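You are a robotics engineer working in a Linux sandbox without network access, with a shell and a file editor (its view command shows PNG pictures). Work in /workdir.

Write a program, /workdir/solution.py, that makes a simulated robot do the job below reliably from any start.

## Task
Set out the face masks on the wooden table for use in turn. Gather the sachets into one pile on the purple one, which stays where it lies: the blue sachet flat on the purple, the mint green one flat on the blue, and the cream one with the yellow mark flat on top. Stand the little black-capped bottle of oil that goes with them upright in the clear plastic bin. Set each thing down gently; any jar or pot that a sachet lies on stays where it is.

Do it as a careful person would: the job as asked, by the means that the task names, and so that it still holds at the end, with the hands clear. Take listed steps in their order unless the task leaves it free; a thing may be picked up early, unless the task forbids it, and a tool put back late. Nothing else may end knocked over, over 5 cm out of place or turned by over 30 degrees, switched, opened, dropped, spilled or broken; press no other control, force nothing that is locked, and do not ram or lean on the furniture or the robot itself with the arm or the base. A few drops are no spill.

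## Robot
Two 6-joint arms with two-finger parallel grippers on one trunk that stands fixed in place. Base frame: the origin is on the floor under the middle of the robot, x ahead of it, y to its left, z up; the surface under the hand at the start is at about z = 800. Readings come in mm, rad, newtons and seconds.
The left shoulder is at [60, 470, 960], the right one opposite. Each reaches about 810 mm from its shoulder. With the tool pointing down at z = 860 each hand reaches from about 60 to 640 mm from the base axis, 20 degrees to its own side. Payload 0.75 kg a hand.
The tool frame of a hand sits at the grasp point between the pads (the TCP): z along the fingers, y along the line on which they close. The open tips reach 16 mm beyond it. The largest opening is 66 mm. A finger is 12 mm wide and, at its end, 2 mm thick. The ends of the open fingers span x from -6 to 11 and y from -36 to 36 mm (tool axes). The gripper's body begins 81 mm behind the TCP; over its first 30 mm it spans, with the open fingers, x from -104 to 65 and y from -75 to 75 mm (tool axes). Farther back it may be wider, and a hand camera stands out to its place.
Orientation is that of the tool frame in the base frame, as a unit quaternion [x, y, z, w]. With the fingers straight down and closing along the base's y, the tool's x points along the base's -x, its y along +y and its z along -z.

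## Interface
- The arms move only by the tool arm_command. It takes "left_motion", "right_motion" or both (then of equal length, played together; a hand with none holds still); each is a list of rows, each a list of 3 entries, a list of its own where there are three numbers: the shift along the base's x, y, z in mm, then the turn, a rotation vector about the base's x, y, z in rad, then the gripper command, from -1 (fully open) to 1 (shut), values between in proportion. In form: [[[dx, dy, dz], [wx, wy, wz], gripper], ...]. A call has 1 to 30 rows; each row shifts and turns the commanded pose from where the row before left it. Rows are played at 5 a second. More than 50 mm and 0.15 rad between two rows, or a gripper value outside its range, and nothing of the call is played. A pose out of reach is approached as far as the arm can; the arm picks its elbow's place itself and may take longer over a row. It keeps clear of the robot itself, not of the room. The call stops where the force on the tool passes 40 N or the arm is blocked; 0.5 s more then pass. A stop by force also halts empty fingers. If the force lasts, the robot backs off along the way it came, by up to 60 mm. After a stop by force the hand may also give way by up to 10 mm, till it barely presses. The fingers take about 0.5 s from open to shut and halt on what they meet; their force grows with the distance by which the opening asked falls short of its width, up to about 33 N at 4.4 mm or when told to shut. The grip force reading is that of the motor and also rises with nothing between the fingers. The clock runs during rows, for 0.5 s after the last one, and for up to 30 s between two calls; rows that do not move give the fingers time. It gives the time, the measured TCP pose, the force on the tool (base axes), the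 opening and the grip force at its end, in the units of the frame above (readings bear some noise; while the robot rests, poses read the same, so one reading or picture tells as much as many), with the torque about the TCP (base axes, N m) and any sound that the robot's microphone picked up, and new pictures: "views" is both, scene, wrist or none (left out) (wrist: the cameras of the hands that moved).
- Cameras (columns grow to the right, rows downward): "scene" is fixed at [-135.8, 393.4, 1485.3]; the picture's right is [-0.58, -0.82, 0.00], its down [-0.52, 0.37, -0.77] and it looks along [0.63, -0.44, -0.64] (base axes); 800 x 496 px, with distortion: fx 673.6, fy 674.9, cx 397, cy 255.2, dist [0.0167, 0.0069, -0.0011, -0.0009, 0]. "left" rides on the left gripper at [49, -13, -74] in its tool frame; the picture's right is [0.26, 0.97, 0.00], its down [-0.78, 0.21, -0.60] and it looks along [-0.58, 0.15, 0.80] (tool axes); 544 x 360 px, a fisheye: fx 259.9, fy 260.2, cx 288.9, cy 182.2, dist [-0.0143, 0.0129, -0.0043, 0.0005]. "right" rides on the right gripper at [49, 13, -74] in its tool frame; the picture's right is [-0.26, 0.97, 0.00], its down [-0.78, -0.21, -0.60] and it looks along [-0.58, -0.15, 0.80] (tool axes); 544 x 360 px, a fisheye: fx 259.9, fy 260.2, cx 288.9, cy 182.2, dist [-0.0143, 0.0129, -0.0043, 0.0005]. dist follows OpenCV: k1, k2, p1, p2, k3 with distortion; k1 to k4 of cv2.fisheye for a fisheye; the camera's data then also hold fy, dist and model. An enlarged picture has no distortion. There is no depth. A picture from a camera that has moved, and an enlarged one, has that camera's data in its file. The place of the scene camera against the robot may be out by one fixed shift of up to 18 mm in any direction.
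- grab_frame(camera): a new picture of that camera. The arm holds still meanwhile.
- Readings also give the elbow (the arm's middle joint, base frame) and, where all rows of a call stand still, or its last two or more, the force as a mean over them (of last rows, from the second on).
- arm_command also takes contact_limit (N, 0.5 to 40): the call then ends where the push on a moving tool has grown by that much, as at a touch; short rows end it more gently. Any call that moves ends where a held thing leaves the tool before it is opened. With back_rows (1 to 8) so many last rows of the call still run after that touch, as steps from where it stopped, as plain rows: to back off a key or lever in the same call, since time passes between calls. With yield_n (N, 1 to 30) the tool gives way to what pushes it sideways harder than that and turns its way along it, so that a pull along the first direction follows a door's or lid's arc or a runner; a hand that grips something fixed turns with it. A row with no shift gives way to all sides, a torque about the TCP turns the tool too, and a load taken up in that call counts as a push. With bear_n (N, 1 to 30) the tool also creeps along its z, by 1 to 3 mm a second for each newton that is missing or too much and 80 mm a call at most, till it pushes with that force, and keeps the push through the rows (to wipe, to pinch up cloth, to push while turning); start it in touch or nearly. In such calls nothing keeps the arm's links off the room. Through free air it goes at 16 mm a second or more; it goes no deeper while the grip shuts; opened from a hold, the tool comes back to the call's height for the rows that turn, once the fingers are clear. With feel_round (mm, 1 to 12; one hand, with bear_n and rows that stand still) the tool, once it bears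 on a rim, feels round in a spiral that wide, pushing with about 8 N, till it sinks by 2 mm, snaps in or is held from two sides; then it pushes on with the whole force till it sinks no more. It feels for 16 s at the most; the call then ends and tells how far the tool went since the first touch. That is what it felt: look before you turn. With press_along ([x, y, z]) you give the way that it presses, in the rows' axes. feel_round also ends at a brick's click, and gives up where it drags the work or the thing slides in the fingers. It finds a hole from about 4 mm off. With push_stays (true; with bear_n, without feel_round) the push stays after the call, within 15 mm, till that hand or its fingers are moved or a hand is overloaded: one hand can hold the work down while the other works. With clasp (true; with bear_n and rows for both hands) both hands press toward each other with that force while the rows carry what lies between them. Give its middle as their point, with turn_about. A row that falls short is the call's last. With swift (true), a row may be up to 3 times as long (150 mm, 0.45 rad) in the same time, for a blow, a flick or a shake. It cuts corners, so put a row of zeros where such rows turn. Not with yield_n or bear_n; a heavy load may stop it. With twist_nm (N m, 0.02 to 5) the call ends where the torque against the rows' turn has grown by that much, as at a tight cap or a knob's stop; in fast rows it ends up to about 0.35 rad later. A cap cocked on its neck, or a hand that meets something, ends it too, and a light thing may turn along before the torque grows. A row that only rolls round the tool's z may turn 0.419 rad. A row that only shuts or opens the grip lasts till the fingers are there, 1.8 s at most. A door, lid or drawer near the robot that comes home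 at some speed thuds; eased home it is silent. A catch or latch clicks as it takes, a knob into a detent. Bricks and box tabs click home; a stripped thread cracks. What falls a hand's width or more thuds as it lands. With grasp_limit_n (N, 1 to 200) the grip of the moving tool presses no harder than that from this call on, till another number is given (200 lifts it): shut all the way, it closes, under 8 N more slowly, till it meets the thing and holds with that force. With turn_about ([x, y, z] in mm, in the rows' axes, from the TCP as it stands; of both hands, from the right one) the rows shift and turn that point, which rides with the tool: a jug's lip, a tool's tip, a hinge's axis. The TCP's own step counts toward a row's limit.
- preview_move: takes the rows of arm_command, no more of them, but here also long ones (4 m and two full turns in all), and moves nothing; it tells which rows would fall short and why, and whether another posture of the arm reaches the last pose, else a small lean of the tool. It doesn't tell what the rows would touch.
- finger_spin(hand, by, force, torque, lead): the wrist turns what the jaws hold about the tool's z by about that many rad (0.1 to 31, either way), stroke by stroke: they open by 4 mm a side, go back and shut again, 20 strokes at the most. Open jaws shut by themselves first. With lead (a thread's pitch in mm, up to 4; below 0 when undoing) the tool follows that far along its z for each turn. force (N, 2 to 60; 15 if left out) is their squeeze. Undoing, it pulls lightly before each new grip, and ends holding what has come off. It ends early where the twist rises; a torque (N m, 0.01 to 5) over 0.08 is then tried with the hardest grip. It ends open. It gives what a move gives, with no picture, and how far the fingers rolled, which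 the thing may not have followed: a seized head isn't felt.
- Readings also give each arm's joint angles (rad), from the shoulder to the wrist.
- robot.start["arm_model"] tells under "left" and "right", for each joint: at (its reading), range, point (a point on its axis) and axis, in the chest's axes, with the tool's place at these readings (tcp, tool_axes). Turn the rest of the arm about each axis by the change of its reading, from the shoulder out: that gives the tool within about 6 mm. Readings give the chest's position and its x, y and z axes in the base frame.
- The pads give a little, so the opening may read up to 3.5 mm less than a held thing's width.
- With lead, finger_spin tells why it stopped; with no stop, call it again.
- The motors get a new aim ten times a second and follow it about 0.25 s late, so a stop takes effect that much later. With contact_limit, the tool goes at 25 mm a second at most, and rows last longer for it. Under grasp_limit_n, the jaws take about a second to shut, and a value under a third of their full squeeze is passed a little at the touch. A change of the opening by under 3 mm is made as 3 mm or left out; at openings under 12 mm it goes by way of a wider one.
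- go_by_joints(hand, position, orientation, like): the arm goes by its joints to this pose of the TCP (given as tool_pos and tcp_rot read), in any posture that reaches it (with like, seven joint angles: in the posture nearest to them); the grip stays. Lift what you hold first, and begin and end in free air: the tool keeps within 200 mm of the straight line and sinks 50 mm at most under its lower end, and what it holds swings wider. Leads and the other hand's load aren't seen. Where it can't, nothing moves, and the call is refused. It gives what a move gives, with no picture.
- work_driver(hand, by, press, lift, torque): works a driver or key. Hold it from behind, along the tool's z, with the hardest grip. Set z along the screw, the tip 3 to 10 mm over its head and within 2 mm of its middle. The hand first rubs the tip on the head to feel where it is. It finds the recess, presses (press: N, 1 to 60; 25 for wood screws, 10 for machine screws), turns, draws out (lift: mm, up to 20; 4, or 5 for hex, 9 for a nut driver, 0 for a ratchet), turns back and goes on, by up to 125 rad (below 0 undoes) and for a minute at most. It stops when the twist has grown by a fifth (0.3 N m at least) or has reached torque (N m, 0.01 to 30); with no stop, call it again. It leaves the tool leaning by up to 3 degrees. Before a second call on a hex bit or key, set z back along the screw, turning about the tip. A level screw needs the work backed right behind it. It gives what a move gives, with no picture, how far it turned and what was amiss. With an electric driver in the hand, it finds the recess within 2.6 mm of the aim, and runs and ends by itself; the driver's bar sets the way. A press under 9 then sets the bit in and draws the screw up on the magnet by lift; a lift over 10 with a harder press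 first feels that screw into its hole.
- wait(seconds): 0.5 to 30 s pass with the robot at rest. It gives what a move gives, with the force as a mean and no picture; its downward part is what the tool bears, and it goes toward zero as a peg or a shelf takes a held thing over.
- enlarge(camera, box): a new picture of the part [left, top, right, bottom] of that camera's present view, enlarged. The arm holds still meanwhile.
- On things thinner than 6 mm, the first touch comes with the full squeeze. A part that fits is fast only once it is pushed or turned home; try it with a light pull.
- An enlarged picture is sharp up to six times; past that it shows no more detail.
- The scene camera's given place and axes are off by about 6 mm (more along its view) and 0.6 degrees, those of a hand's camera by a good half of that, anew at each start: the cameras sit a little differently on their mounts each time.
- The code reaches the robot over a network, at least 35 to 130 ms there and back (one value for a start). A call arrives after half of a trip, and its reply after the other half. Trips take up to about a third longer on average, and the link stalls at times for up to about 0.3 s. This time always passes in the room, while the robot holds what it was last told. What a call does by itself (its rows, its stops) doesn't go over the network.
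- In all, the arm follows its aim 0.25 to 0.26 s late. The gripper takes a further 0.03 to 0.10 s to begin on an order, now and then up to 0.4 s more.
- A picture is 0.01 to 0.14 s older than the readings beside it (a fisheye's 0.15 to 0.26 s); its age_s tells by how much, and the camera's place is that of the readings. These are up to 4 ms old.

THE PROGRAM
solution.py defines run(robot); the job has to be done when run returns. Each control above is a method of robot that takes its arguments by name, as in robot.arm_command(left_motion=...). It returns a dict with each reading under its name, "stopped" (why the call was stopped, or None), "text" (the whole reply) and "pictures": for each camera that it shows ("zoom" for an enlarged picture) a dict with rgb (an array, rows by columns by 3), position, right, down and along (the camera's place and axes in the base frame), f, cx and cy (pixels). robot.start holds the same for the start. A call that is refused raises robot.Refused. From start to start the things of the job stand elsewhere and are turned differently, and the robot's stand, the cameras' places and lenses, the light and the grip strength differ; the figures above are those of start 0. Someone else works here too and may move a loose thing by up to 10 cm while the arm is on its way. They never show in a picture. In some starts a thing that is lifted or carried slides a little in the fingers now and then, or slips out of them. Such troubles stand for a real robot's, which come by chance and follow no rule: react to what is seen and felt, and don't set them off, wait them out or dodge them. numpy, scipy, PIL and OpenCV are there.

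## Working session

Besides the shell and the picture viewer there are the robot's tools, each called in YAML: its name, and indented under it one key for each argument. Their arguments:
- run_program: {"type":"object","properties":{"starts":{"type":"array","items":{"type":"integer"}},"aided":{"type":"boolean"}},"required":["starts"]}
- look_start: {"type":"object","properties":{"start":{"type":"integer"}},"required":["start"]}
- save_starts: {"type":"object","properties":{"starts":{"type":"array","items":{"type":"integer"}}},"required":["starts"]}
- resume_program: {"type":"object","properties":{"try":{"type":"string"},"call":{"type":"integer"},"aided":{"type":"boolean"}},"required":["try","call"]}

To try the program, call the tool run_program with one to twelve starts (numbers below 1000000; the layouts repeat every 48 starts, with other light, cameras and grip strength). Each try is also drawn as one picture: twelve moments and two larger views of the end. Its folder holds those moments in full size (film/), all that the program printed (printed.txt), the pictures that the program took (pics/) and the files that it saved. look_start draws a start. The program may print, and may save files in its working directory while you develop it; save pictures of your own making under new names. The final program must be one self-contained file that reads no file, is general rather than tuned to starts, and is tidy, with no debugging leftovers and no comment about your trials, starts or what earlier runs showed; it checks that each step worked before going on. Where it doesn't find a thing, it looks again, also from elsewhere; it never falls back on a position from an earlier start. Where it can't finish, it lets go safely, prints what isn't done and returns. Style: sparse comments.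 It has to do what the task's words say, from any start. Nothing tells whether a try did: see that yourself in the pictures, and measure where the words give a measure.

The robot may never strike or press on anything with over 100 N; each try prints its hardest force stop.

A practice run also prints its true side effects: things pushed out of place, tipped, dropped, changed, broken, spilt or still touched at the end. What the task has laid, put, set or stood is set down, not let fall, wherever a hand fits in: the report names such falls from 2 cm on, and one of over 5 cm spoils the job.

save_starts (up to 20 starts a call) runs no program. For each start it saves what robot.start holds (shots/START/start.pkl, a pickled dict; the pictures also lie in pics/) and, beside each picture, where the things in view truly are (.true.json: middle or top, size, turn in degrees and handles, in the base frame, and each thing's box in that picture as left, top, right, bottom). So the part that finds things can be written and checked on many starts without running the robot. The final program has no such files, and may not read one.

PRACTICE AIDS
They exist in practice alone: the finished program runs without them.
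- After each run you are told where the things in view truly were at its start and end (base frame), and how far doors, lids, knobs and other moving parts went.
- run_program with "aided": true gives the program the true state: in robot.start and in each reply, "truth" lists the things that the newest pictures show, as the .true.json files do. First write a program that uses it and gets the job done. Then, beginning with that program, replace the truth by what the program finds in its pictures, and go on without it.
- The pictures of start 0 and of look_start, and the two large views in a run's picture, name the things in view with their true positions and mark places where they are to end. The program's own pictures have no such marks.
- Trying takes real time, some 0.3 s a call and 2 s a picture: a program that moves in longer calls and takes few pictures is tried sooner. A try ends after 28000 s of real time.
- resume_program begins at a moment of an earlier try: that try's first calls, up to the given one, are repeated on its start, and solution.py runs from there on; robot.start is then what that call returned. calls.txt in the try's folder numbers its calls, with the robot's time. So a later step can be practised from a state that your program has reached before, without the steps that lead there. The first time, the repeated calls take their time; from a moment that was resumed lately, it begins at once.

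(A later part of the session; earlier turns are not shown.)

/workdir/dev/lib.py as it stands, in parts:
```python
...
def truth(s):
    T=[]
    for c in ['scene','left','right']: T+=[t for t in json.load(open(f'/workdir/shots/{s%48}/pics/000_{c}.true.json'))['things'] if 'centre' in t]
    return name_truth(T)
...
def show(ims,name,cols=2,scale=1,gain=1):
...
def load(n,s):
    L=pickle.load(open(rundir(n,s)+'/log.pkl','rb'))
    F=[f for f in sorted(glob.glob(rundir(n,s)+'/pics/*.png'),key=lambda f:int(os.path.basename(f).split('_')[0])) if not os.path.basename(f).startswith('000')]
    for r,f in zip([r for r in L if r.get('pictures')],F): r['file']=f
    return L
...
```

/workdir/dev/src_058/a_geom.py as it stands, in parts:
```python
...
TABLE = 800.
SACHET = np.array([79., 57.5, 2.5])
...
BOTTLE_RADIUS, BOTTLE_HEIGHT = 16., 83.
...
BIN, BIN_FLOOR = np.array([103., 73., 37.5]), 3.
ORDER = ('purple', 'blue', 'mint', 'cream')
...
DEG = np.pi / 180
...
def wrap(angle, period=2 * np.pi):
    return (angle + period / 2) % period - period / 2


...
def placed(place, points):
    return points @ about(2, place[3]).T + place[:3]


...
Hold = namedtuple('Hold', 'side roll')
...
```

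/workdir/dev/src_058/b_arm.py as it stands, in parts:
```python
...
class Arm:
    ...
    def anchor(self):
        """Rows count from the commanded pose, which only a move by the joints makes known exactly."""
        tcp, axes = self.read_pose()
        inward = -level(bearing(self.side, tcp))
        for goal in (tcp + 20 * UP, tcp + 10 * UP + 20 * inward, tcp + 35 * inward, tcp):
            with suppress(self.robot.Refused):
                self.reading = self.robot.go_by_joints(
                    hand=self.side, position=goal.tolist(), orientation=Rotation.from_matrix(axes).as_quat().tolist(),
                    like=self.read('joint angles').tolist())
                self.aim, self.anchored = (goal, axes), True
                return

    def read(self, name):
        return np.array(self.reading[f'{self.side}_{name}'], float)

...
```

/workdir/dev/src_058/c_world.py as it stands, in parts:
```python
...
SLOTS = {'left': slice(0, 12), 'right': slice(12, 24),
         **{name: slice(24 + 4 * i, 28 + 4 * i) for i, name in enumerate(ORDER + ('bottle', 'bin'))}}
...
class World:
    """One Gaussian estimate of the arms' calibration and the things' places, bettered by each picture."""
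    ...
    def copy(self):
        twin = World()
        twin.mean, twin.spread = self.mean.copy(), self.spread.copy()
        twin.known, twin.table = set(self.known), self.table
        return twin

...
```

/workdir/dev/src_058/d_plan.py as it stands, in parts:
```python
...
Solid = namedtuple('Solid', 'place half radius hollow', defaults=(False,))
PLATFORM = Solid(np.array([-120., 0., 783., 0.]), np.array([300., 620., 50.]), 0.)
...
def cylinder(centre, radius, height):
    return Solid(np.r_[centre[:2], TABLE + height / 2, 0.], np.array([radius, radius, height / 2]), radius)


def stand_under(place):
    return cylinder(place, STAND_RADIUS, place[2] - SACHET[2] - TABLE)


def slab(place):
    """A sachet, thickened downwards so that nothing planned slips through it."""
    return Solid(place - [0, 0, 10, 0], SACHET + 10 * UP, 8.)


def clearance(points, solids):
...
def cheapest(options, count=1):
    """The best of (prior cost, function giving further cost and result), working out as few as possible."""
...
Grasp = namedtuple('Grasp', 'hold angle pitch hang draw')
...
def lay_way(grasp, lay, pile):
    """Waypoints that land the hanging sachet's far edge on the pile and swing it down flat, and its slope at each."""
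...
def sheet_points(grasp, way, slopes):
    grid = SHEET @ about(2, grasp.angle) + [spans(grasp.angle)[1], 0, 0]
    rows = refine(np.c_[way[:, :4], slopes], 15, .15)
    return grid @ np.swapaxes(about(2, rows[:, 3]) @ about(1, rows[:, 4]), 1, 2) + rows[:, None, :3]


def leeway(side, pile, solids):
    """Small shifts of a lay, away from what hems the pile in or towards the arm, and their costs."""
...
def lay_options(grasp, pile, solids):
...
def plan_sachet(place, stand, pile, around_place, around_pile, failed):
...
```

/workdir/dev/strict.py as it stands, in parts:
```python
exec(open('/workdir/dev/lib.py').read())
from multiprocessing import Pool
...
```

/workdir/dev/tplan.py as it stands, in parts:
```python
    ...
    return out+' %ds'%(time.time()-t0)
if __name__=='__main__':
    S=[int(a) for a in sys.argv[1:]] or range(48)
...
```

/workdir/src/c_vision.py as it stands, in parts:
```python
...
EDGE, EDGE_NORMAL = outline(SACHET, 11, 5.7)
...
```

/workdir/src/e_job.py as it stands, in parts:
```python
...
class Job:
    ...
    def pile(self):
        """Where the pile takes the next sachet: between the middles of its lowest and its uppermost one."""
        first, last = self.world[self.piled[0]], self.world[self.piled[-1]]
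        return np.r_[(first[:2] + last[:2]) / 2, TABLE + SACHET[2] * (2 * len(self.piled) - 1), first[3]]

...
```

View /workdir/view/a.png

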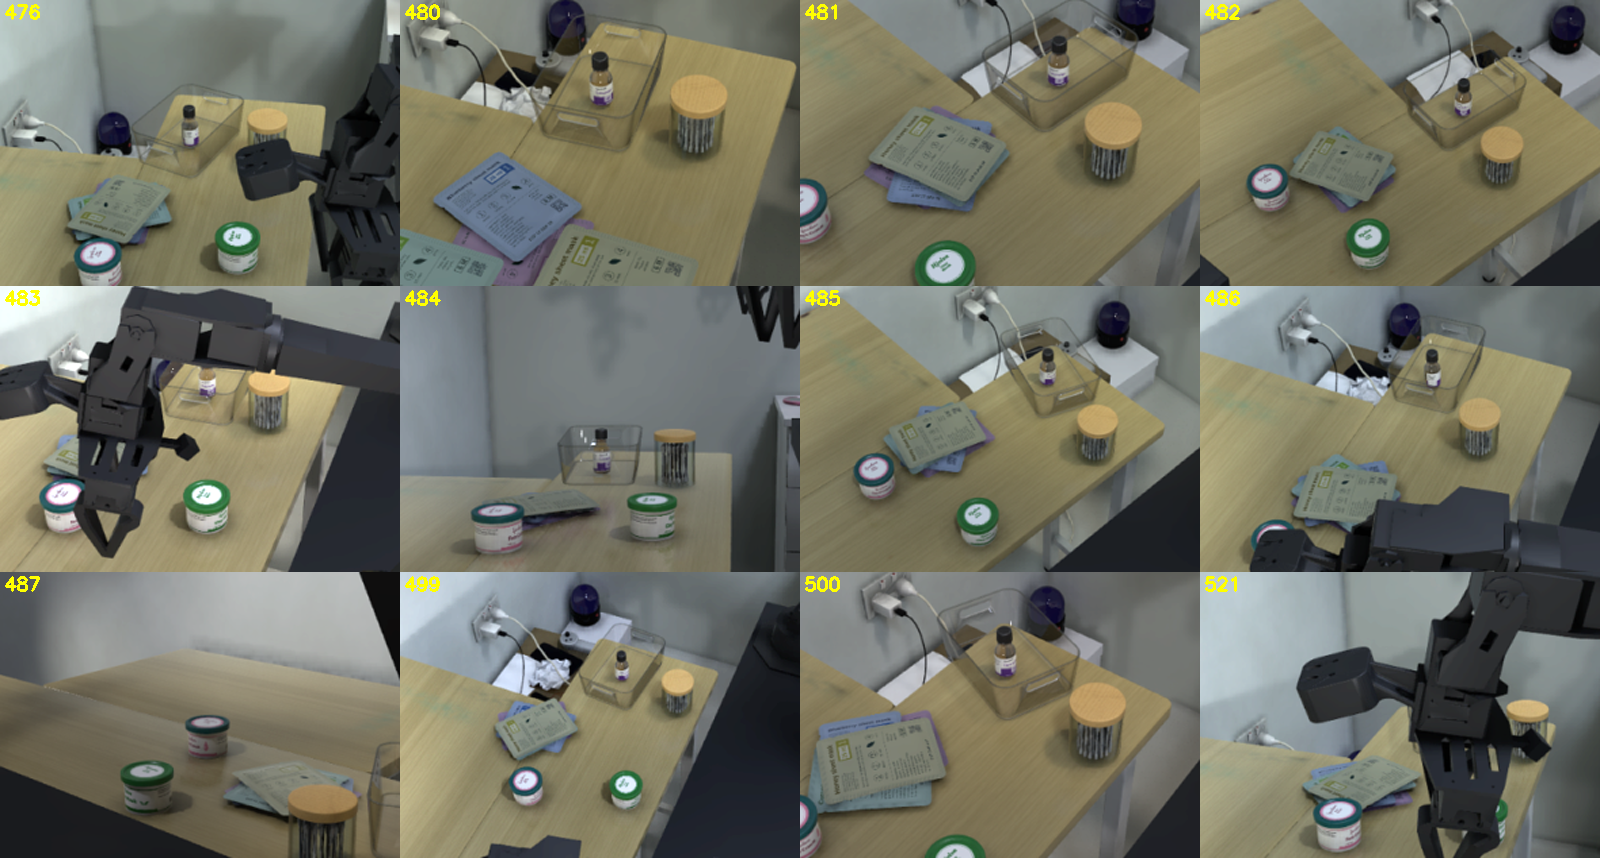

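```bash
cd /workdir && dev/mk.sh dev/spy.py && sed -n '/^Grasp/,/^def bottle_way/p' src/d_plan.py
```

```text
Grasp = namedtuple('Grasp', 'hold angle pitch hang draw')
Lay = namedtuple('Lay', 'turn pitch hang slide offset')
SHEET = np.stack(np.meshgrid(np.linspace(-79, 79, 14), np.linspace(-57.5, 57.5, 11), 0.), -1).reshape(-1, 3)
BITE, SLIP = 33., 3.


def spans(angle):
    """On a line through a sachet's middle, how far the rim and the pinch lie behind, and the foremost point ahead."""
    shares = np.abs(level(angle)[:2]) + 1e-9
    rim = min(*SACHET[:2] / shares, 95)
    return rim, rim - BITE, (SACHET[:2] - 4) @ shares + 4


def draw_needed(angle, place, stand):
    """How far a sachet has to be drawn off its stand for a finger to fit under it by the whole bite."""
    draw = STAND_RADIUS + 2.5 - spans(angle)[1] - (stand - place)[:3] @ level(place[3] + angle)
    return draw if draw > 2 else 0.


def carry_height(grasp):
    return TABLE + 125 + sum(spans(grasp.angle)[1:])


def pinch_way(grasp, place, back):
    """Waypoints that put one finger under a sachet's rim, up to `back` from its middle, and raise the rim."""
    heading, rim = place[3] + grasp.angle, spans(grasp.angle)[0]
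    ahead = level(heading)
    across = ahead * np.sin(grasp.pitch) + UP * np.cos(grasp.pitch)

    def lower_tip(forward, rise, opening):
        tip = place[:3] + ahead * (forward - back) + UP * rise
        return waypoint(tip + across * opening / 2, heading, grasp.pitch, opening)

    inside = lower_tip(0, -8 - (rim - back) * np.tan(grasp.pitch - 5 * DEG) - .15 * (rim - SACHET[1]), 46)
    return np.array([shifted(inside, -ahead * (rim - back + 12)), inside, lower_tip(-1.5, 2, 26), lower_tip(1, 16, 14)])


def grasp_way(grasp, place):
    """Waypoints from above to the first pinch (0 to 5), and on up till the sachet hangs."""
    heading, (_, back, front) = place[3] + grasp.angle, spans(grasp.angle)
    ahead, entry = level(heading), pinch_way(grasp, place, back + grasp.draw)
    pinch = place[:3] - ahead * (back + grasp.draw)
    rise = .7 * (back + grasp.draw + STAND_RADIUS)
    tipped = waypoint(pinch + UP * rise + ahead * 14, heading, grasp.pitch + 16 * DEG, PINCH)
    hanging = waypoint(pinch + UP * (back + front + 36) + ahead * 20, heading, grasp.hang, PINCH)
    high = shifted(hanging, UP * max(carry_height(grasp) - hanging[2], 0))
    above = within_reach(grasp.hold, shifted(entry[0], UP * 130 - ahead * 25))
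    return np.array([above, shifted(entry[0], UP * 60 - ahead * 8), *entry, tipped,
                     within_reach(grasp.hold, hanging), within_reach(grasp.hold, high)])


def draw_way(grasp, place):
    """Waypoints that draw the pinched sachet back (0, 1), let it down (to 4) and take it more deeply."""
    back, draw = spans(grasp.angle)[1], -grasp.draw * level(place[3] + grasp.angle)
    first, second = pinch_way(grasp, place, back + grasp.draw), pinch_way(grasp, place + np.r_[draw, 0], back)
    held = opened(first[3], PINCH)
    return np.array([held, shifted(held, 1.3 * draw - 6 * UP), shifted(first[2], 1.2 * draw),
                     shifted(second[1], draw), *second[1:]])


def droop(pitch):
    return np.interp(pitch / DEG, (30, 40, 70, 85), (48, 55, 80, 90)) * DEG


def glide(grasp, lay, pile):
    """How far the first sachet, let go steeply by a long side, glides on over the smooth purple one."""
    return np.interp(lay.pitch / DEG, (47, 57), (4, 18)) * np.sin(grasp.angle) ** 4 * (pile[2] < TABLE + 2 * SACHET[2])


def lay_way(grasp, lay, pile):
    """Waypoints that land the hanging sachet's far edge on the pile and swing it down flat, and its slope at each."""
    heading, (_, back, front) = pile[3] + lay.turn, spans(grasp.angle)
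    ahead, steepest = level(heading), droop(lay.hang)
    far, free = pile[:3] + lay.offset + ahead * (front - glide(grasp, lay, pile)) + UP * 7, back + front + SLIP

    def at(slope, short, length=free):
        pitch = np.interp(slope, (30 * DEG, steepest), (lay.pitch, lay.hang))
        tip = far - ahead * (short + length * np.cos(slope)) + UP * length * np.sin(slope)
        return waypoint(tip, heading, pitch, PINCH)

    slopes = np.r_[np.linspace(steepest, 30 * DEG, 4), np.linspace(30 * DEG, np.arcsin(25 / free), 4)[1:]]
    shorts = lay.slide * np.array([1, 1, 1, 1, .3, 0, 0]) + np.array([1, 1, 1, 1, 2, 3, 4]) * lay.pitch * 1.5
    near = within_reach(grasp.hold, at(steepest, shorts[0], free + 55), 590)
    high = within_reach(grasp.hold, shifted(near, UP * (carry_height(grasp) - near[2])))
    return np.array([high, near, *map(at, slopes, shorts)]), np.r_[steepest, steepest, slopes]


def release_way(hold, last):
    ahead, pitch = level(last[3]), last[4]
    loose = opened(shifted(last, 12 * (ahead * np.sin(pitch) + UP * np.cos(pitch))), 24)
    drawn = shifted(loose, -ahead * (BITE + 4) - 12 * UP)
    return np.array([last, loose, drawn, shifted(drawn, UP * 70 - ahead * 15),
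                     within_reach(hold, shifted(drawn, UP * 150 - ahead * 20))])


def sheet_points(grasp, way, slopes):
    grid = SHEET @ about(2, grasp.angle) + [spans(grasp.angle)[1], 0, 0]
    rows = refine(np.c_[way[:, :4], slopes], 15, .15)
    return grid @ np.swapaxes(about(2, rows[:, 3]) @ about(1, rows[:, 4]), 1, 2) + rows[:, None, :3]


def leeway(side, pile, solids):
    """Small shifts of a lay, away from what hems the pile in or towards the arm, and their costs."""
    angles = np.arange(16) * np.pi / 8
    ring = np.r_[pile[:2], TABLE + 50] + [42 * level(angle) for angle in angles]
    away = angles[np.argmax([clearance(ring + 20 * level(angle), solids) for angle in angles])]
    shifts = [(0, 0), (12, away), (20, away), (20, away - .8), (20, away + .8), (32, away), (-13, bearing(side, pile))]
    return [(length * level(angle), length ** 2 / 42) for length, angle in shifts]


def lay_options(grasp, pile, solids):
    def arc(lay):
        way, slopes = lay_way(grasp, lay, pile)
        cost = way_cost(grasp.hold, way[2:3], solids)
        if np.isfinite(cost):
            cost = squeeze(clearance(sheet_points(grasp, way, slopes), solids), 0, 18, 7)
        if np.isfinite(cost):
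            cost += way_cost(grasp.hold, np.r_[way, release_way(grasp.hold, way[-1])[1:]], solids)
        return cost, lay

    def work_out(lay):
        found = []
        if np.isfinite(way_cost(grasp.hold, release_way(grasp.hold, lay_way(grasp, lay, pile)[0][-1])[:3], solids)):
            found = cheapest([(slide / 4.5 + 1.5 * (hang < 60 * DEG),
                               partial(arc, lay._replace(hang=hang, slide=slide)))
                              for hang, slide in product({68 * DEG, lay.pitch + DEG}, (0, 20, 45))])
        return found[0] if found else (np.inf, None)

    options, side = [], grasp.hold.side
    for aside, (pitch, strain), (offset, shift_cost) in product(
            range(-100, 101, 10), ((38, 0), (47, .5), (57, 2), (67, 7)), leeway(side, pile, solids)):
        lay = Lay(bearing(side, pile) + aside * DEG - pile[3], pitch * DEG, pitch * DEG, 0, offset)
        askew = abs(wrap(lay.turn - grasp.angle, np.pi)) / DEG
        options.append((.12 * min(askew, 50) + strain + shift_cost, partial(work_out, lay)))
    return options


def plan_lay(grasp, pile, solids):
    found = cheapest(lay_options(grasp, pile, solids))
    if not found:
        raise Trouble('there is no way to lay the sachet on the pile')
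    return found[0][1]


def plan_sachet(place, stand, pile, around_place, around_pile, failed):
    def grasps(hold, angle):
        def work_out(grasp):
            way = np.r_[grasp_way(grasp, place)[:6], draw_way(grasp, place), grasp_way(grasp, place)[6:]]
            return way_cost(hold, way, around_place) + squeeze(BITE - grasp.draw, 11, 17), grasp

        return [(abs(pitch - 20) / 4 + (70 - hang) / 12,
                 partial(work_out, Grasp(hold, turned, pitch * DEG, hang * DEG, draw_needed(turned, place, stand))))
                for turned, pitch, hang in product((angle, angle + np.pi), (16, 20, 24, 29, 34), (70, 55, 42))]

    def work_out(hold, angle):
        best = np.inf, None
        takes = cheapest(grasps(hold, angle), 4)
        lays = cheapest(lay_options(takes[0][1], pile, around_pile), 4) if takes else []
        for (take_cost, grasp), (lay_cost, lay) in product(takes, lays):
            if take_cost + lay_cost < best[0]:
                cost = carry(hold, grasp_way(grasp, place)[-1], lay_way(grasp, lay, pile)[0][0], around_pile)[0]
                best = min(best, (take_cost + lay_cost + cost, (grasp, lay)), key=lambda item: item[0])
        return best

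    angles = {90: 0, 78: 2, 102: 2, 66: 4, 114: 4, 0: 4, 14: 6, 166: 6, 36: 7, 144: 7}
    options = []
    for side, camera, (angle, prior) in product(SHOULDER, (1, -1), angles.items()):
        hold, angle = Hold(side, -camera * OUTWARD[side] * np.pi / 2), angle * DEG
        repeats = sum(old.hold == hold and abs(wrap(old.angle - angle, np.pi)) < 5 * DEG for old in failed)
        options.append((prior + (camera < 0) + 6 * repeats, partial(work_out, hold, angle)))
    found = cheapest(options)
    if not found:
        raise Trouble('there is no way to take the sachet to the pile')
    return found[0][1]


Reach = namedtuple('Reach', 'hold heading pitch offset')
ON_THE_SPOT = np.zeros((1, 3))
IN_THE_BIN = np.array([[x, y, 0.] for x in (0, -25, 25, -50, 50) for y in (0, -25, 25)])


def lying(bottle):
    return bottle[2] > TABLE + BOTTLE_RADIUS / 2


def bottle_way(reach, place, slanted=False):
```

run_program:
  starts: [480,500]
  aided: true

```text
start 480: the program ran to its end; ended at 332 s after 180 calls; force stops 0; side effects: none; picture: runs/069_start480/film.png
truly, at the start (base frame, mm): oil dropper bottle middle [400.0, 64.0, 840.0], turned -90.0 degrees; clear organiser bin top [521.0, -115.0, 803.0], turned -176.0 degrees; face mask sachet middle [370.0, -76.0, 897.0], turned -90.0 degrees; face mask sachet middle [520.0, 162.0, 802.0], turned 96.0 degrees; face mask sachet middle [580.0, 274.0, 855.0], turned -90.0 degrees; face mask sachet middle [380.0, 204.0, 855.0], turned -90.0 degrees; cotton bud pot middle [370.0, -76.0, 847.0], turned -90.0 degrees; lid middle [400.0, 64.0, 874.0], turned -90.0 degrees; clay mask jar middle [380.0, 204.0, 825.0], turned -90.0 degrees; clear organiser bin middle [521.0, -115.0, 837.0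], turned -176.0 degrees
truly, at the end (base frame, mm): oil dropper bottle middle [524.0, -116.0, 843.0], turned -128.0 degrees; clear organiser bin top [521.0, -115.0, 803.0], turned -176.0 degrees; face mask sachet middle [548.0, 151.0, 807.0]; face mask sachet middle [520.0, 162.0, 802.0], turned 96.0 degrees; face mask sachet middle [563.0, 164.0, 810.0]; face mask sachet middle [525.0, 154.0, 814.0]; lid middle [380.0, 203.0, 848.0], turned -90.0 degrees
truly, parts that move: dial turns from 0 (shut) to 355 (open) degrees: 0 at the start, 0 to 0 on the way, 0 at the end
views 5
bl ld f0 p20 w1.7/2 Tnan >+46 p67/68 s45 o20 (5 -5 t1) 
mi lu f114 p20 w2.1/3 w2.1/4 >-64 p47/48 s0 o20 (4 -14 t13) 
cr lu f102 p20 w1.3/1 w1.7/0 >-74 p38/68 s0 (3 -8 t-1) 
bottle r p72 w30.6 w30.2 dz-1 Done: the sachets are piled and the bottle stands in the bin.
M250

start 500: the program ran to its end; ended at 335 s after 190 calls; force stops 0; side effects: none; picture: runs/069_start500/film.png
truly, at the start (base frame, mm): oil dropper bottle middle [344.0, -10.0, 840.0], turned -90.0 degrees; clear organiser bin top [506.0, -200.0, 803.0], turned 69.0 degrees; face mask sachet middle [314.0, -150.0, 897.0], turned -90.0 degrees; face mask sachet middle [546.0, 29.0, 802.0], turned -33.0 degrees; face mask sachet middle [524.0, 200.0, 855.0], turned -90.0 degrees; face mask sachet middle [324.0, 130.0, 855.0], turned -90.0 degrees; lid middle [344.0, -10.0, 874.0], turned -90.0 degrees; cotton bud pot middle [314.0, -150.0, 847.0], turned -90.0 degrees; clay mask jar middle [324.0, 130.0, 825.0], turned -90.0 degrees; clear organiser bin middle [506.0, -200.0, 837.0], turned 69.0 degrees
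truly, at the end (base frame, mm): oil dropper bottle middle [511.0, -202.0, 843.0], turned -102.0 degrees; clear organiser bin top [510.0, -204.0, 803.0], turned 69.0 degrees; face mask sachet middle [526.0, 19.0, 807.0]; face mask sachet middle [546.0, 29.0, 802.0], turned -33.0 degrees; face mask sachet middle [534.0, 27.0, 811.0]; face mask sachet middle [535.0, 31.0, 815.0]
views 8
bl ru f90 p20 w2.0/1 w1.5/1 >+26 p47/48 s0 (-24 1 t1) 
mi lu f90 p20 w2.0/3 w2.0/1 >-53 p57/58 s0 (-8 -2 t-3) 
cr lu f90 p20 w2.0/4 w2.0/3 >-32 p57/58 s0 (-7 -2 t0) 
bottle r p85 w30.9 w30.9 dz4 Done: the sachets are piled and the bottle stands in the bin.
M252
```

```bash
cd /workdir && cp dev/final_067.py solution.py && grep -H "^bl" runs/0[3-6]*_start{0,48,96,144,192,240,288,336,384,432}/printed.txt 2>/dev/null | cut -c6-150
```

```text
031_start0/printed.txt:bl ld f0 p20 w1.4/2 >+55 p78/85 s0 <bl?49>Setback: the blue sachet is not to be seen
032_start0/printed.txt:bl ld f0 p20 w1.2/11 >+55 p66/66 s0 (3 4 t-2) 
048_start0/printed.txt:bl ld f0 p20 w1.4/2 Tnan {pur 41 22} >+69 p67/68 s45 o20 Setback: the pile is not where it was
033_start144/printed.txt:bl ld f0 p20 w2.0/1 >+46 p67/68 s45 o20 (-4 -24 t-1) 
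036_start192/printed.txt:bl lu f102 p20 w1.3/2 w2.1/0 >+6 p67/68 s0 o32 (5 -2 t10) 
045_start192/printed.txt:bl ld f0 p20 w1.7/1 Tnan >+46 p67/68 s45 o20 (6 -1 t2)  = Job(robot).do()
046_start192/printed.txt:bl ld f0 p20 w1.7/1 Tnan >+46 p67/68 s45 o20 (8 1 t3) 
036_start240/printed.txt:bl ld f0 p20 w2.1/3 Tnan >+46 p67/68 s45 o20 (4 -5 t0) 
036_start288/printed.txt:bl ld f0 p20 w1.8/1 Tnan >+47 p67/68 s45 o20 (-6 -2 t2) 
050_start336/printed.txt:bl ld f0 p20 w2.1/2 Tnan >+46 p67/68 s45 o20 (0 4 t3) 
```

```bash
cd /workdir && sed -n 18,62p runs/068_start480/calls.txt | tr '\n' ';'; echo; python - <<'E'
exec(open('/workdir/dev/lib.py').read())
def pics(d): return sorted([f for f in glob.glob(d+'/pics/*.png') if not os.path.basename(f).startswith('000')],key=lambda f:int(os.path.basename(f).split('_')[0]))
ims=[]
for d in ('runs/068_start480','runs/069_start480'):
    F=pics(d); print([os.path.basename(f)[:-4] for f in F][:14])
    for f in F[7:12]:
        im=cv2.imread(f)[:,:,::-1].astype(float); im=np.clip(im*115/im.mean(),0,255).astype(np.uint8)[:300,50:450].copy()
        cv2.putText(im,d[5:8]+' '+os.path.basename(f)[:-4],(4,18),0,.6,(255,255,0),2); ims.append(im)
show(ims,'a',cols=5,scale=.85)
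E
ls runs/068_start480/film
```

```text
18 33.6 s wait;19 33.8 s grab_frame;20 47.5 s arm_command;21 52.9 s arm_command;22 54.1 s wait;23 54.2 s grab_frame;24 56.6 s arm_command;25 57.7 s wait;26 57.9 s grab_frame;27 60.0 s arm_command;28 60.9 s arm_command;29 61.8 s arm_command;30 62.9 s wait;31 63.0 s grab_frame;32 65.1 s arm_command;33 66.0 s arm_command;34 68.0 s arm_command;35 69.8 s arm_command;36 71.0 s wait;37 75.2 s arm_command;38 76.3 s wait;39 76.5 s grab_frame;40 80.3 s arm_command;41 81.5 s wait;42 81.6 s grab_frame;43 83.9 s arm_command;44 85.0 s wait;45 85.2 s grab_frame;46 92.0 s arm_command;47 92.9 s arm_command;48 94.6 s arm_command;49 97.0 s arm_command;50 99.9 s arm_command;51 101.7 s arm_command;52 102.9 s wait;53 103.0 s grab_frame;54 105.7 s arm_command;55 106.8 s wait;56 107.0 s grab_frame;57 110.2 s arm_command;58 111.3 s wait;59 111.5 s grab_frame;60 112.9 s arm_command;61 114.0 s wait;62 114.2 s grab_frame;
['007_left', '011_left', '015_left', '020_right', '024_right', '030_left', '033_left', '039_left', '050_left', '054_left', '057_left', '067_left', '071_left', '075_left']
['007_left', '011_left', '015_left', '020_right', '024_right', '030_left', '033_left', '038_left', '047_left', '051_left', '054_left', '067_left', '071_left', '074_left']
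00_0s.png
01_15s.png
02_32s.png
03_53s.png
04_65s.png
05_81s.png
06_100s.png
07_121s.png
08_137s.png
09_154s.png
10_183s.png
11_202s.png
```

View /workdir/view/a.png

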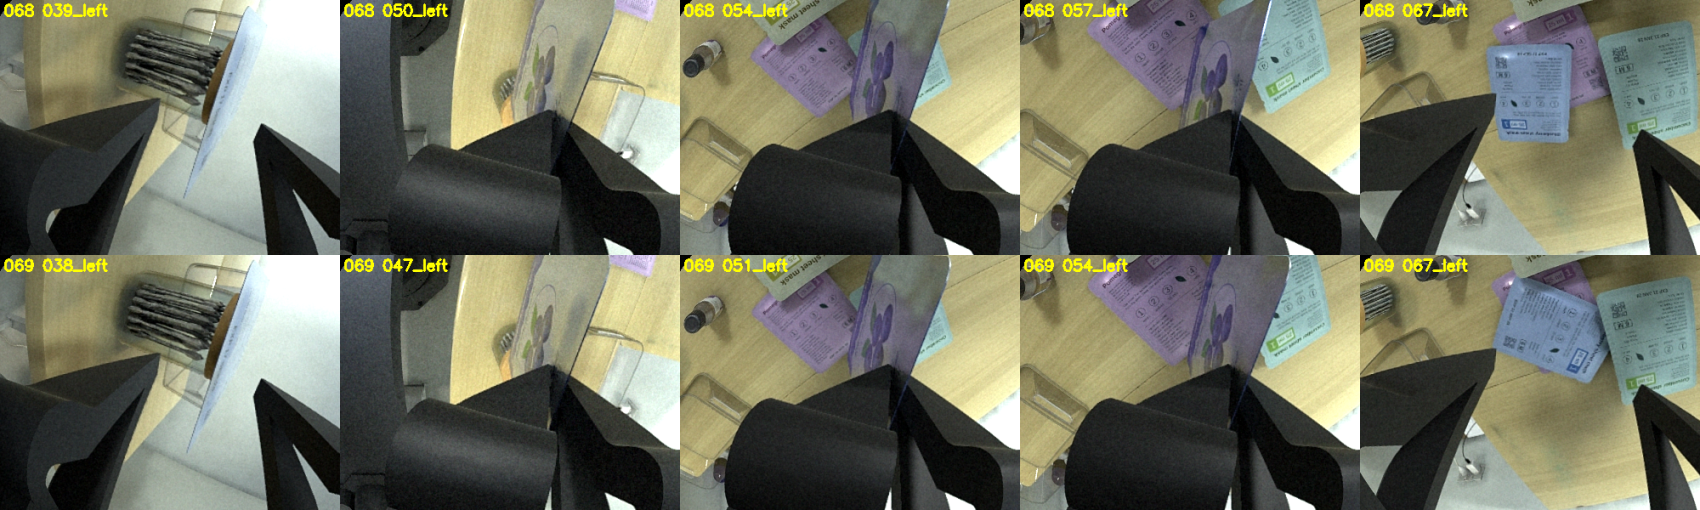

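```bash
cd /workdir && python - <<'E'
exec(open('/workdir/dev/lib.py').read())
ims=[]
for f in ('068_start480/pics/054_left','068_start480/pics/057_left','069_start480/pics/051_left','069_start480/pics/054_left'):
    im=cv2.imread(f'runs/{f}.png')[:,:,::-1].astype(float); im=np.clip(im*125/im.mean(),0,255).astype(np.uint8)[:190,150:420]
    im=cv2.resize(im,None,fx=2,fy=2,interpolation=cv2.INTER_CUBIC); cv2.putText(im,f[:3]+f[-9:],(4,18),0,.6,(255,255,0),2); ims.append(im)
    j=json.load(open(f'runs/{f}.json')); print(f,np.round(j['position'],1),np.round(j['along'],3))
show(ims,'a',cols=2)
E
sed -n 1,/^Grasp/p src/d_plan.py; sed -n '/def pinch/,/def lower/p' src/b_arm.py
```

```text
068_start480/pics/054_left [ 420.6  197.5 1127.7] [ 0.71 -0.11 -0.69]
068_start480/pics/057_left [ 453.5  162.2 1066.3] [ 0.71 -0.12 -0.69]
069_start480/pics/051_left [ 419.8  196.  1127.1] [ 0.71 -0.11 -0.7 ]
069_start480/pics/054_left [ 453.1  163.2 1066.5] [ 0.71 -0.12 -0.69]


# ---------------------------------------------------------------- planning

Solid = namedtuple('Solid', 'place half radius hollow', defaults=(False,))
PLATFORM = Solid(np.array([-120., 0., 783., 0.]), np.array([300., 620., 50.]), 0.)


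def box_skin(*spans, pitch=13.):
    axes = [np.linspace(a, b, int(abs(b - a) / pitch) + 2) for a, b in spans]
    grid = np.stack(np.meshgrid(*axes, indexing='ij'), -1)
    inner = np.zeros(grid.shape[:3], bool)
    inner[1:-1, 1:-1, 1:-1] = True
    return grid[~inner]


def body_skin(side):
    wrist = [[42 * np.cos(a), 42 * np.sin(a), z] for a in np.arange(16) * np.pi / 8 for z in range(-240, -140, 16)]
    return np.concatenate([box_skin((-23, 19), (-75, 75), (-99, -74)),
                           box_skin((-113, -42), (-22, 22), (-137, -90)),
                           box_skin((-42, 10), (-26, 26), (-137, -99)),
                           box_skin((19, 63), -OUTWARD[side] * np.array([4, 29]), (-98, -74)), wrist])


def finger_skin():
    tip = np.array([[x, y, TIP] for x in (-6, 0, 6) for y in (0, 2)])
    root = np.array([[x, y, -48] for x in (-28, 0, 26) for y in (6, 26)])
    return np.concatenate([*np.linspace(tip, root, 7), root - 13 * UP, root - 26 * UP])


BODY = {side: body_skin(side) for side in SHOULDER}
FINGER = finger_skin()


def cylinder(centre, radius, height):
    return Solid(np.r_[centre[:2], TABLE + height / 2, 0.], np.array([radius, radius, height / 2]), radius)


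def stand_under(place):
    return cylinder(place, STAND_RADIUS, place[2] - SACHET[2] - TABLE)


def slab(place):
    """A sachet, thickened downwards so that nothing planned slips through it."""
    return Solid(place - [0, 0, 10, 0], SACHET + 10 * UP, 8.)


def clearance(points, solids):
    points = points.reshape(-1, 3)
    points = points[points[:, 2] < TABLE + 150]
    least = 50.
    for solid in solids:
        local = np.abs((points - solid.place[:3]) @ about(2, solid.place[3]))
        local = local[(local < solid.half + least).all(1)]
        if len(local):
            sideways = rim_distance(local, solid.half, solid.radius)
            if solid.hollow:
                sideways = np.abs(sideways + 3) - 3
            gaps = np.stack([sideways, local[:, 2] - solid.half[2]], 1)
            least = min(least, (norm(np.maximum(gaps, 0)) + np.minimum(gaps.max(1), 0)).min())
    return least


def squeeze(margin, least, ample, give=0.):
    """The cost of a margin: nothing when ample, 10 at the least, then steeply more for as far as things give."""
    if margin < least - give:
        return np.inf
    return 10 * (max(ample - margin, 0) / (ample - least)) ** 2 + max(least - margin, 0)


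def room_cost(side, joints, openings, solids, ample=22):
    elbow, wrist, axes = links(side, joints)
    tcp = wrist + HAND * axes[..., 2]
    finger = FINGER + np.multiply.outer(openings / 2, [0, 1, 0])[:, None]
    fingers = np.concatenate([finger, finger * [1, -1, 1]], 1) @ np.swapaxes(axes, 1, 2) + tcp[:, None]
    body = BODY[side] @ np.swapaxes(axes, 1, 2) + tcp[:, None]
    forearm = np.linspace(wrist, elbow, 8) - 40 * UP
    cost = squeeze(body[..., 2].min() - TABLE, 6, 16)
    if np.isfinite(cost):
        cost += max(squeeze(clearance(part, solids), 4, ample, give)
                    for part, give in ((body, 0), (forearm, 0), (fingers, 7)))
    return cost


def way_cost(hold, way, solids):
    way = refine(way, 20, .15)
    joints, span = inverse(hold.side, *poses(hold, way))
    if len(way) > 1 and np.abs(np.diff(joints, axis=0)).max() > 1.1:
        return np.inf
    cost = (squeeze(600 - span.max(), 0, 25) + squeeze(joints[:, 4].min(), .2, .45)
            + squeeze(min((joints - LOW).min(), (HIGH - joints).min()), .08, .25))
    return cost + room_cost(hold.side, joints, way[:, 5], solids) if np.isfinite(cost) else cost


def cheapest(options, count=1):
    """The best of (prior cost, function giving further cost and result), working out as few as possible."""
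    found = []
    for prior, work_out in sorted(options, key=lambda option: option[0]):
        if len(found) >= count and prior >= found[count - 1][0]:
            break
        cost, result = work_out()
        if np.isfinite(cost):
            found = sorted(found + [(prior + cost, result)], key=lambda item: item[0])
    return found[:count]


def bearing(side, point):
    return np.arctan2(point[1] - SHOULDER[side][1], point[0] - SHOULDER[side][0])


def within_reach(hold, point, span=575.):
    """The waypoint, drawn level towards the shoulder if the arm would be stretched there."""
    tcp, axes = poses(hold, point)
    wrist = tcp - HAND * axes[:, 2] - SHOULDER[hold.side]
    excess = norm(wrist[:2]) - np.sqrt(max(span ** 2 - wrist[2] ** 2, 0))
    return shifted(point, -max(excess, 0) * level(np.arctan2(wrist[1], wrist[0])))


def carry(hold, start, end, solids):
    """The cheaper way round from one raised waypoint to another: its cost and the whole turns added to the heading."""
    near = start[3] + wrap(end[3] - start[3])
    ways = []
    for heading in (near, near - 2 * np.pi * np.sign(near - start[3])):
        way = refine([start, np.r_[end[:3], heading, end[4:]]], 60, .4)
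        way = np.array([start] + [within_reach(hold, point) for point in way[1:]])
        ways.append((way_cost(hold, way, solids) + .5 * abs(heading - start[3]), way))
    return min(ways, key=lambda item: item[0])


Grasp = namedtuple('Grasp', 'hold angle pitch hang draw')
    def pinch(self):
        self.grip(PINCH, 1)
        for _ in range(2):
            if self.read('finger_force') > 10:
                self.grip(8, 1)
                self.grip(PINCH, 1)
        self.pause()
        if self.read('width') > PINCH + 2:
            raise Trouble('the fingers have not closed on the sachet')

    def lower(self, hold, point, step=7.):
```

View /workdir/view/a.png

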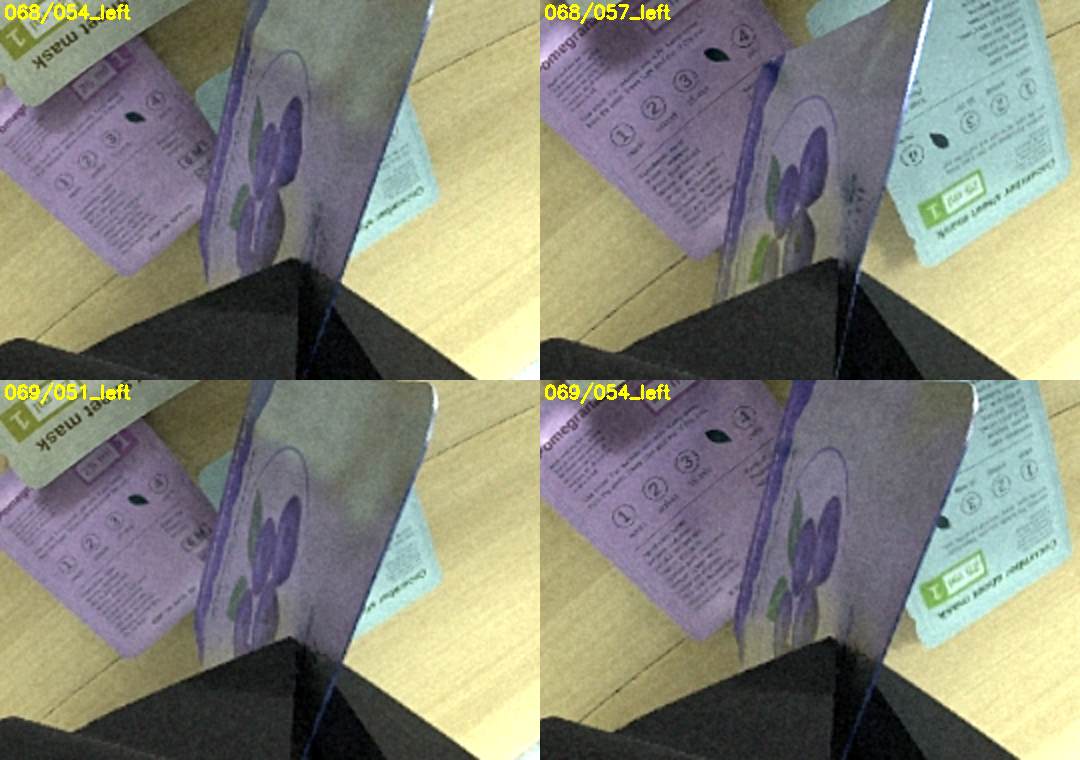

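```bash
cd /workdir && cat > dev/room0.py <<'E'
exec(open('/workdir/dev/lib.py').read())
def scene(s):
    T=truth(s); S={k:[slab(T[k]),stand_under(T[k])] for k in ('mint','cream')}
    rest=[PLATFORM,cylinder(T['bottle'],BOTTLE_RADIUS,BOTTLE_HEIGHT),Solid(T['bin'],BIN,16.)]
    return T,S,rest
def report(g,l,pile,S):
    way,sl=lay_way(g,l,pile); P=sheet_points(g,way,sl)
    out={k:np.array([clearance(p,v) for p in P]).round().astype(int) for k,v in S.items()}
    return out,P
if __name__=='__main__':
    T,S,rest=scene(0); solids=rest+S['mint']+S['cream']; st=stand_under(T['blue']); pile=T['purple'].copy(); pile[2]=TABLE+SACHET[2]
    g,l=plan_sachet(T['blue'],st.place,pile,solids,solids+[st],[])
    print(g.hold,np.array(g[1:4])/DEG,(pile[3]+l.turn)/DEG,l.pitch/DEG,l.hang/DEG,l.slide,l.offset)
    out,P=report(g,l,pile,S); print(out); print('low z',P[...,2].min(1).round())
    im=np.full((760,760,3),255,np.uint8); f=lambda p:(int(380-(p[1]-170)*2),int(380-(p[0]-510)*2))
    for k,c in (('purple',(200,0,200)),('mint',(0,170,120)),('cream',(200,150,0))):
        for p in placed(T[k],EDGE): cv2.circle(im,f(p),2,c,-1)
    for fr in P:
        for p in fr.reshape(-1,3):
            if 848<p[2]<862: cv2.circle(im,f(p),2,(0,0,255),-1)
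    for p in P[-1].reshape(-1,3): cv2.circle(im,f(p),1,(90,90,90),-1)
    show([im],'a',cols=1,scale=.7)
E
python dev/room0.py; cat dev/tplan.py | head -30
```

```text
Hold(side='left', roll=-1.5707963267948966) [282.  20.  70.] 6.195111426299976 67.0 68.0 0 [ 12.25 -29.56   0.  ]
{'mint': array([50, 50, 44, 33, 23, 16, 13, 10,  7,  5,  6,  5,  5,  5,  4,  4,  6,  7, 10]), 'cream': array([50, 50, 50, 50, 50, 50, 50, 50, 50, 50, 50, 50, 50, 50, 35, 20,  8,  1, -4])}
low z [926. 914. 902. 890. 878. 866. 852. 839. 825. 812. 811. 811. 811. 811. 810. 811. 810. 810. 810.]
exec(open('/workdir/dev/lib.py').read())
from multiprocessing import Pool
_ch=cheapest
def cheapest(*a):
    global LAST
    r=_ch(*a); LAST=r; return r
def one(s):
    W=truth(s); rng=np.random.default_rng(s)
    if s>=48:
        d=rng.normal(0,6,2)
        for k in W: W[k][:2]+=d+rng.normal(0,2,2); W[k][3]+=rng.normal(0,.02)
    out='%2d'%s; t0=time.time()
    pile=W['purple'].copy()
    for i,n in enumerate(ORDER[1:]):
        base=[PLATFORM,cylinder(W['bottle'],16,83),Solid(W['bin'],BIN,15.)]+[slab(W[k]) for k in ORDER[i+2:]]
        st={k:cylinder(W[k],37,W[k][2]-802.5) for k in ORDER[1:]}
        try: g,l=plan_sachet(W[n],W[n],pile,base+[v for k,v in st.items() if k!=n],base+list(st.values()),())
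        except Trouble: out+=' | NONE'; continue
        finally: pile[2]+=5
        out+=' | %s%s f%3d h%+4d p%d/%d >%+4d a%2d p%d/%d s%2d'%(g.hold.side[0],'u' if g.hold.roll*OUTWARD[g.hold.side]<0 else 'd',round(g.angle/DEG)%180,round(wrap(W[n][3]+g.angle)/DEG),round(g.pitch/DEG),round(g.hang/DEG),round(wrap(pile[3]+l.turn)/DEG),round(abs(wrap(l.turn-g.angle,np.pi))/DEG),round(l.pitch/DEG),round(l.hang/DEG),l.slide)+' c%d%s'%(LAST[0][0],' o%d'%round(norm(l.offset))*int(norm(l.offset)>0))
        if os.environ.get('ONLY'): break
    return out+' %ds'%(time.time()-t0)
if __name__=='__main__':
    S=[int(a) for a in sys.argv[1:]] or range(48)
    with Pool(2) as p:
        for o in p.imap(one,S): print(o,flush=True)
```

View /workdir/view/a.png

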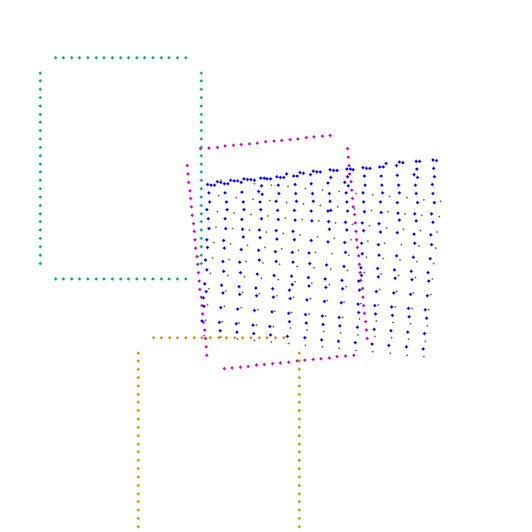

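```bash
cd /workdir && cat > dev/room1.py <<'E'
exec(open('/workdir/dev/room0.py').read().split("if __name__")[0])
T,S,rest=scene(0); solids=rest+S['mint']+S['cream']; pile=T['purple'].copy(); pile[2]=TABLE+SACHET[2]
g=Grasp(Hold('left',np.pi/2),0.,20*DEG,70*DEG,0.)
print([ (o[:2].round(),round(c)) for o,c in leeway('left',pile,solids)])
F=cheapest(lay_options(g,pile,solids),6)
for c,l in F:
    out,P=report(g,l,pile,S); print(round(c,1),round(wrap(pile[3]+l.turn)/DEG),round(l.pitch/DEG),round(l.hang/DEG),l.slide,l.offset[:2].round()); 
    if l is F[0][1]: print(out); print(P[...,2].min(1).round()); P0=P
    else: print('   ',{k:(v.min(),v.argmin()) for k,v in out.items()})
im=np.full((760,760,3),255,np.uint8); f=lambda p:(int(380-(p[1]-170)*2),int(380-(p[0]-510)*2))
for k,c in (('purple',(200,0,200)),('mint',(0,170,120)),('cream',(200,150,0))):
    for p in placed(T[k],EDGE): cv2.circle(im,f(p),2,c,-1)
for fr in P0:
    for p in fr.reshape(-1,3):
        if 848<p[2]<862: cv2.circle(im,f(p),2,(0,0,255),-1)
for p in P0[-1].reshape(-1,3): cv2.circle(im,f(p),1,(90,90,90),-1)
show([im],'a',cols=1,scale=.7)
L=load(69,480)
for r in L:
    if r['call']=='mark' and r['tag']=='look' and 38<r['n']<56: print(r['n'],{k:(r['mean'][SLOTS[k]]-T[k])[:3].round(1) for k in ('purple','mint','cream')})
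E
python dev/room1.py
```

```text
[(array([0., 0.]), 0), (array([  5., -11.]), 3), (array([  8., -18.]), 10), (array([ -8., -18.]), 10), (array([19., -7.]), 10), (array([ 12., -30.]), 24), (array([-11.,   7.]), 4)]Traceback (most recent call last):
  File "/workdir/dev/room1.py", line 13, in <module>
    for fr in P0:
              ^^
NameError: name 'P0' is not defined
```

View /workdir/view/a.png

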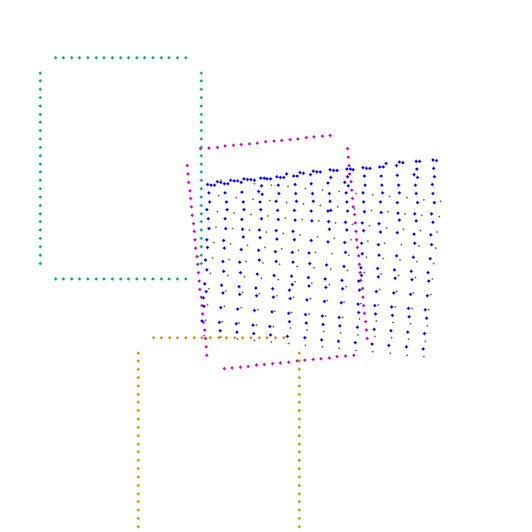

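```bash
cd /workdir && cat > dev/room1.py <<'E'
exec(open('/workdir/dev/room0.py').read().split("if __name__")[0])
T,S,rest=scene(0); L=load(69,480)
M=[r for r in L if r['call']=='mark' and r['tag']=='look']
for r in M:
    if r['n'] in(19,) or 36<r['n']<48: print(r['n'],{k:(r['mean'][SLOTS[k]]-T[k])[:3].round(1) for k in ('purple','mint','cream')})
w=World(); w.mean=M[4]['mean'].copy(); w.known=set(M[4]['known'])|{'bottle','bin'}
w.mean=M[5]['mean'].copy()
W={k:w[k] for k in ORDER+('bottle','bin')}
SE={k:[slab(W[k]),stand_under(W[k])] for k in ('mint','cream')}
solids=[PLATFORM,cylinder(W['bottle'],BOTTLE_RADIUS,BOTTLE_HEIGHT),Solid(W['bin'],BIN,16.)]+SE['mint']+SE['cream']+[stand_under(W['blue'])]
pile=W['purple'].copy(); pile[2]=TABLE+SACHET[2]
g=Grasp(Hold('left',np.pi/2),0.,20*DEG,70*DEG,0.)
F=cheapest(lay_options(g,pile,solids),4)
for c,l in F:
    out,P=report(g,l,pile,SE); print(round(c,1),round(wrap(pile[3]+l.turn)/DEG),round(l.pitch/DEG),round(l.hang/DEG),l.slide,l.offset[:2].round(),{k:(int(v.min()),int(v.argmin())) for k,v in out.items()})
    if l is F[0][1]: print(out); print(P[...,2].min(1).round()); P0=P
im=np.full((760,760,3),255,np.uint8); f=lambda p:(int(380-(p[1]-170)*2),int(380-(p[0]-510)*2))
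for k,c in (('purple',(200,0,200)),('mint',(0,170,120)),('cream',(200,150,0))):
    for p in placed(W[k],EDGE): cv2.circle(im,f(p),2,c,-1)
for fr in P0:
    for p in fr.reshape(-1,3):
        if 848<p[2]<862: cv2.circle(im,f(p),2,(0,0,255),-1)
for p in P0[-1].reshape(-1,3): cv2.circle(im,f(p),1,(90,90,90),-1)
show([im],'a',cols=1,scale=.7)
E
python dev/room1.py
```

```text
19 {'purple': array([-3.1, -0.6,  0. ]), 'mint': array([-1.9, -1.1,  1.4]), 'cream': array([-2.7,  1.4,  0.4])}
37 {'purple': array([-4.3, -2.9,  0.1]), 'mint': array([-3.2, -3. ,  0.9]), 'cream': array([-4. , -1. ,  0.7])}
40 {'purple': array([-4.3, -3.2,  0.1]), 'mint': array([-3.3, -3.3,  0.8]), 'cream': array([-4.1, -1.4,  0.6])}
43 {'purple': array([-4.5, -3.5,  0.1]), 'mint': array([-3.2, -3.6,  0.6]), 'cream': array([-4.1, -1.6,  0.6])}
59.1 46 67 68 45 [19. -7.] {'mint': (-2, 8), 'cream': (-2, 23)}
{'mint': array([50, 50, 48, 38, 28, 18,  8,  0, -2,  0,  3,  5,  6,  8, 10, 12, 14, 16, 18, 19, 14,  9,  8,  9]), 'cream': array([50, 50, 50, 44, 39, 37, 39, 43, 46, 50, 50, 49, 45, 40, 35, 30, 23, 17,  9,  1,  2,  3, -1, -2])}
[928. 917. 907. 897. 887. 877. 866. 853. 839. 826. 812. 811. 811. 812. 811. 811. 812. 811. 811. 811. 811. 811. 810. 810.]
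63.4 46 57 68 45 [ 12. -30.] {'mint': (18, 8), 'cream': (9, 19)}
64.0 46 67 68 45 [ 12. -30.] {'mint': (18, 8), 'cream': (9, 19)}
71.7 46 67 68 45 [  8. -18.] {'mint': (12, 8), 'cream': (-2, 19)}
```

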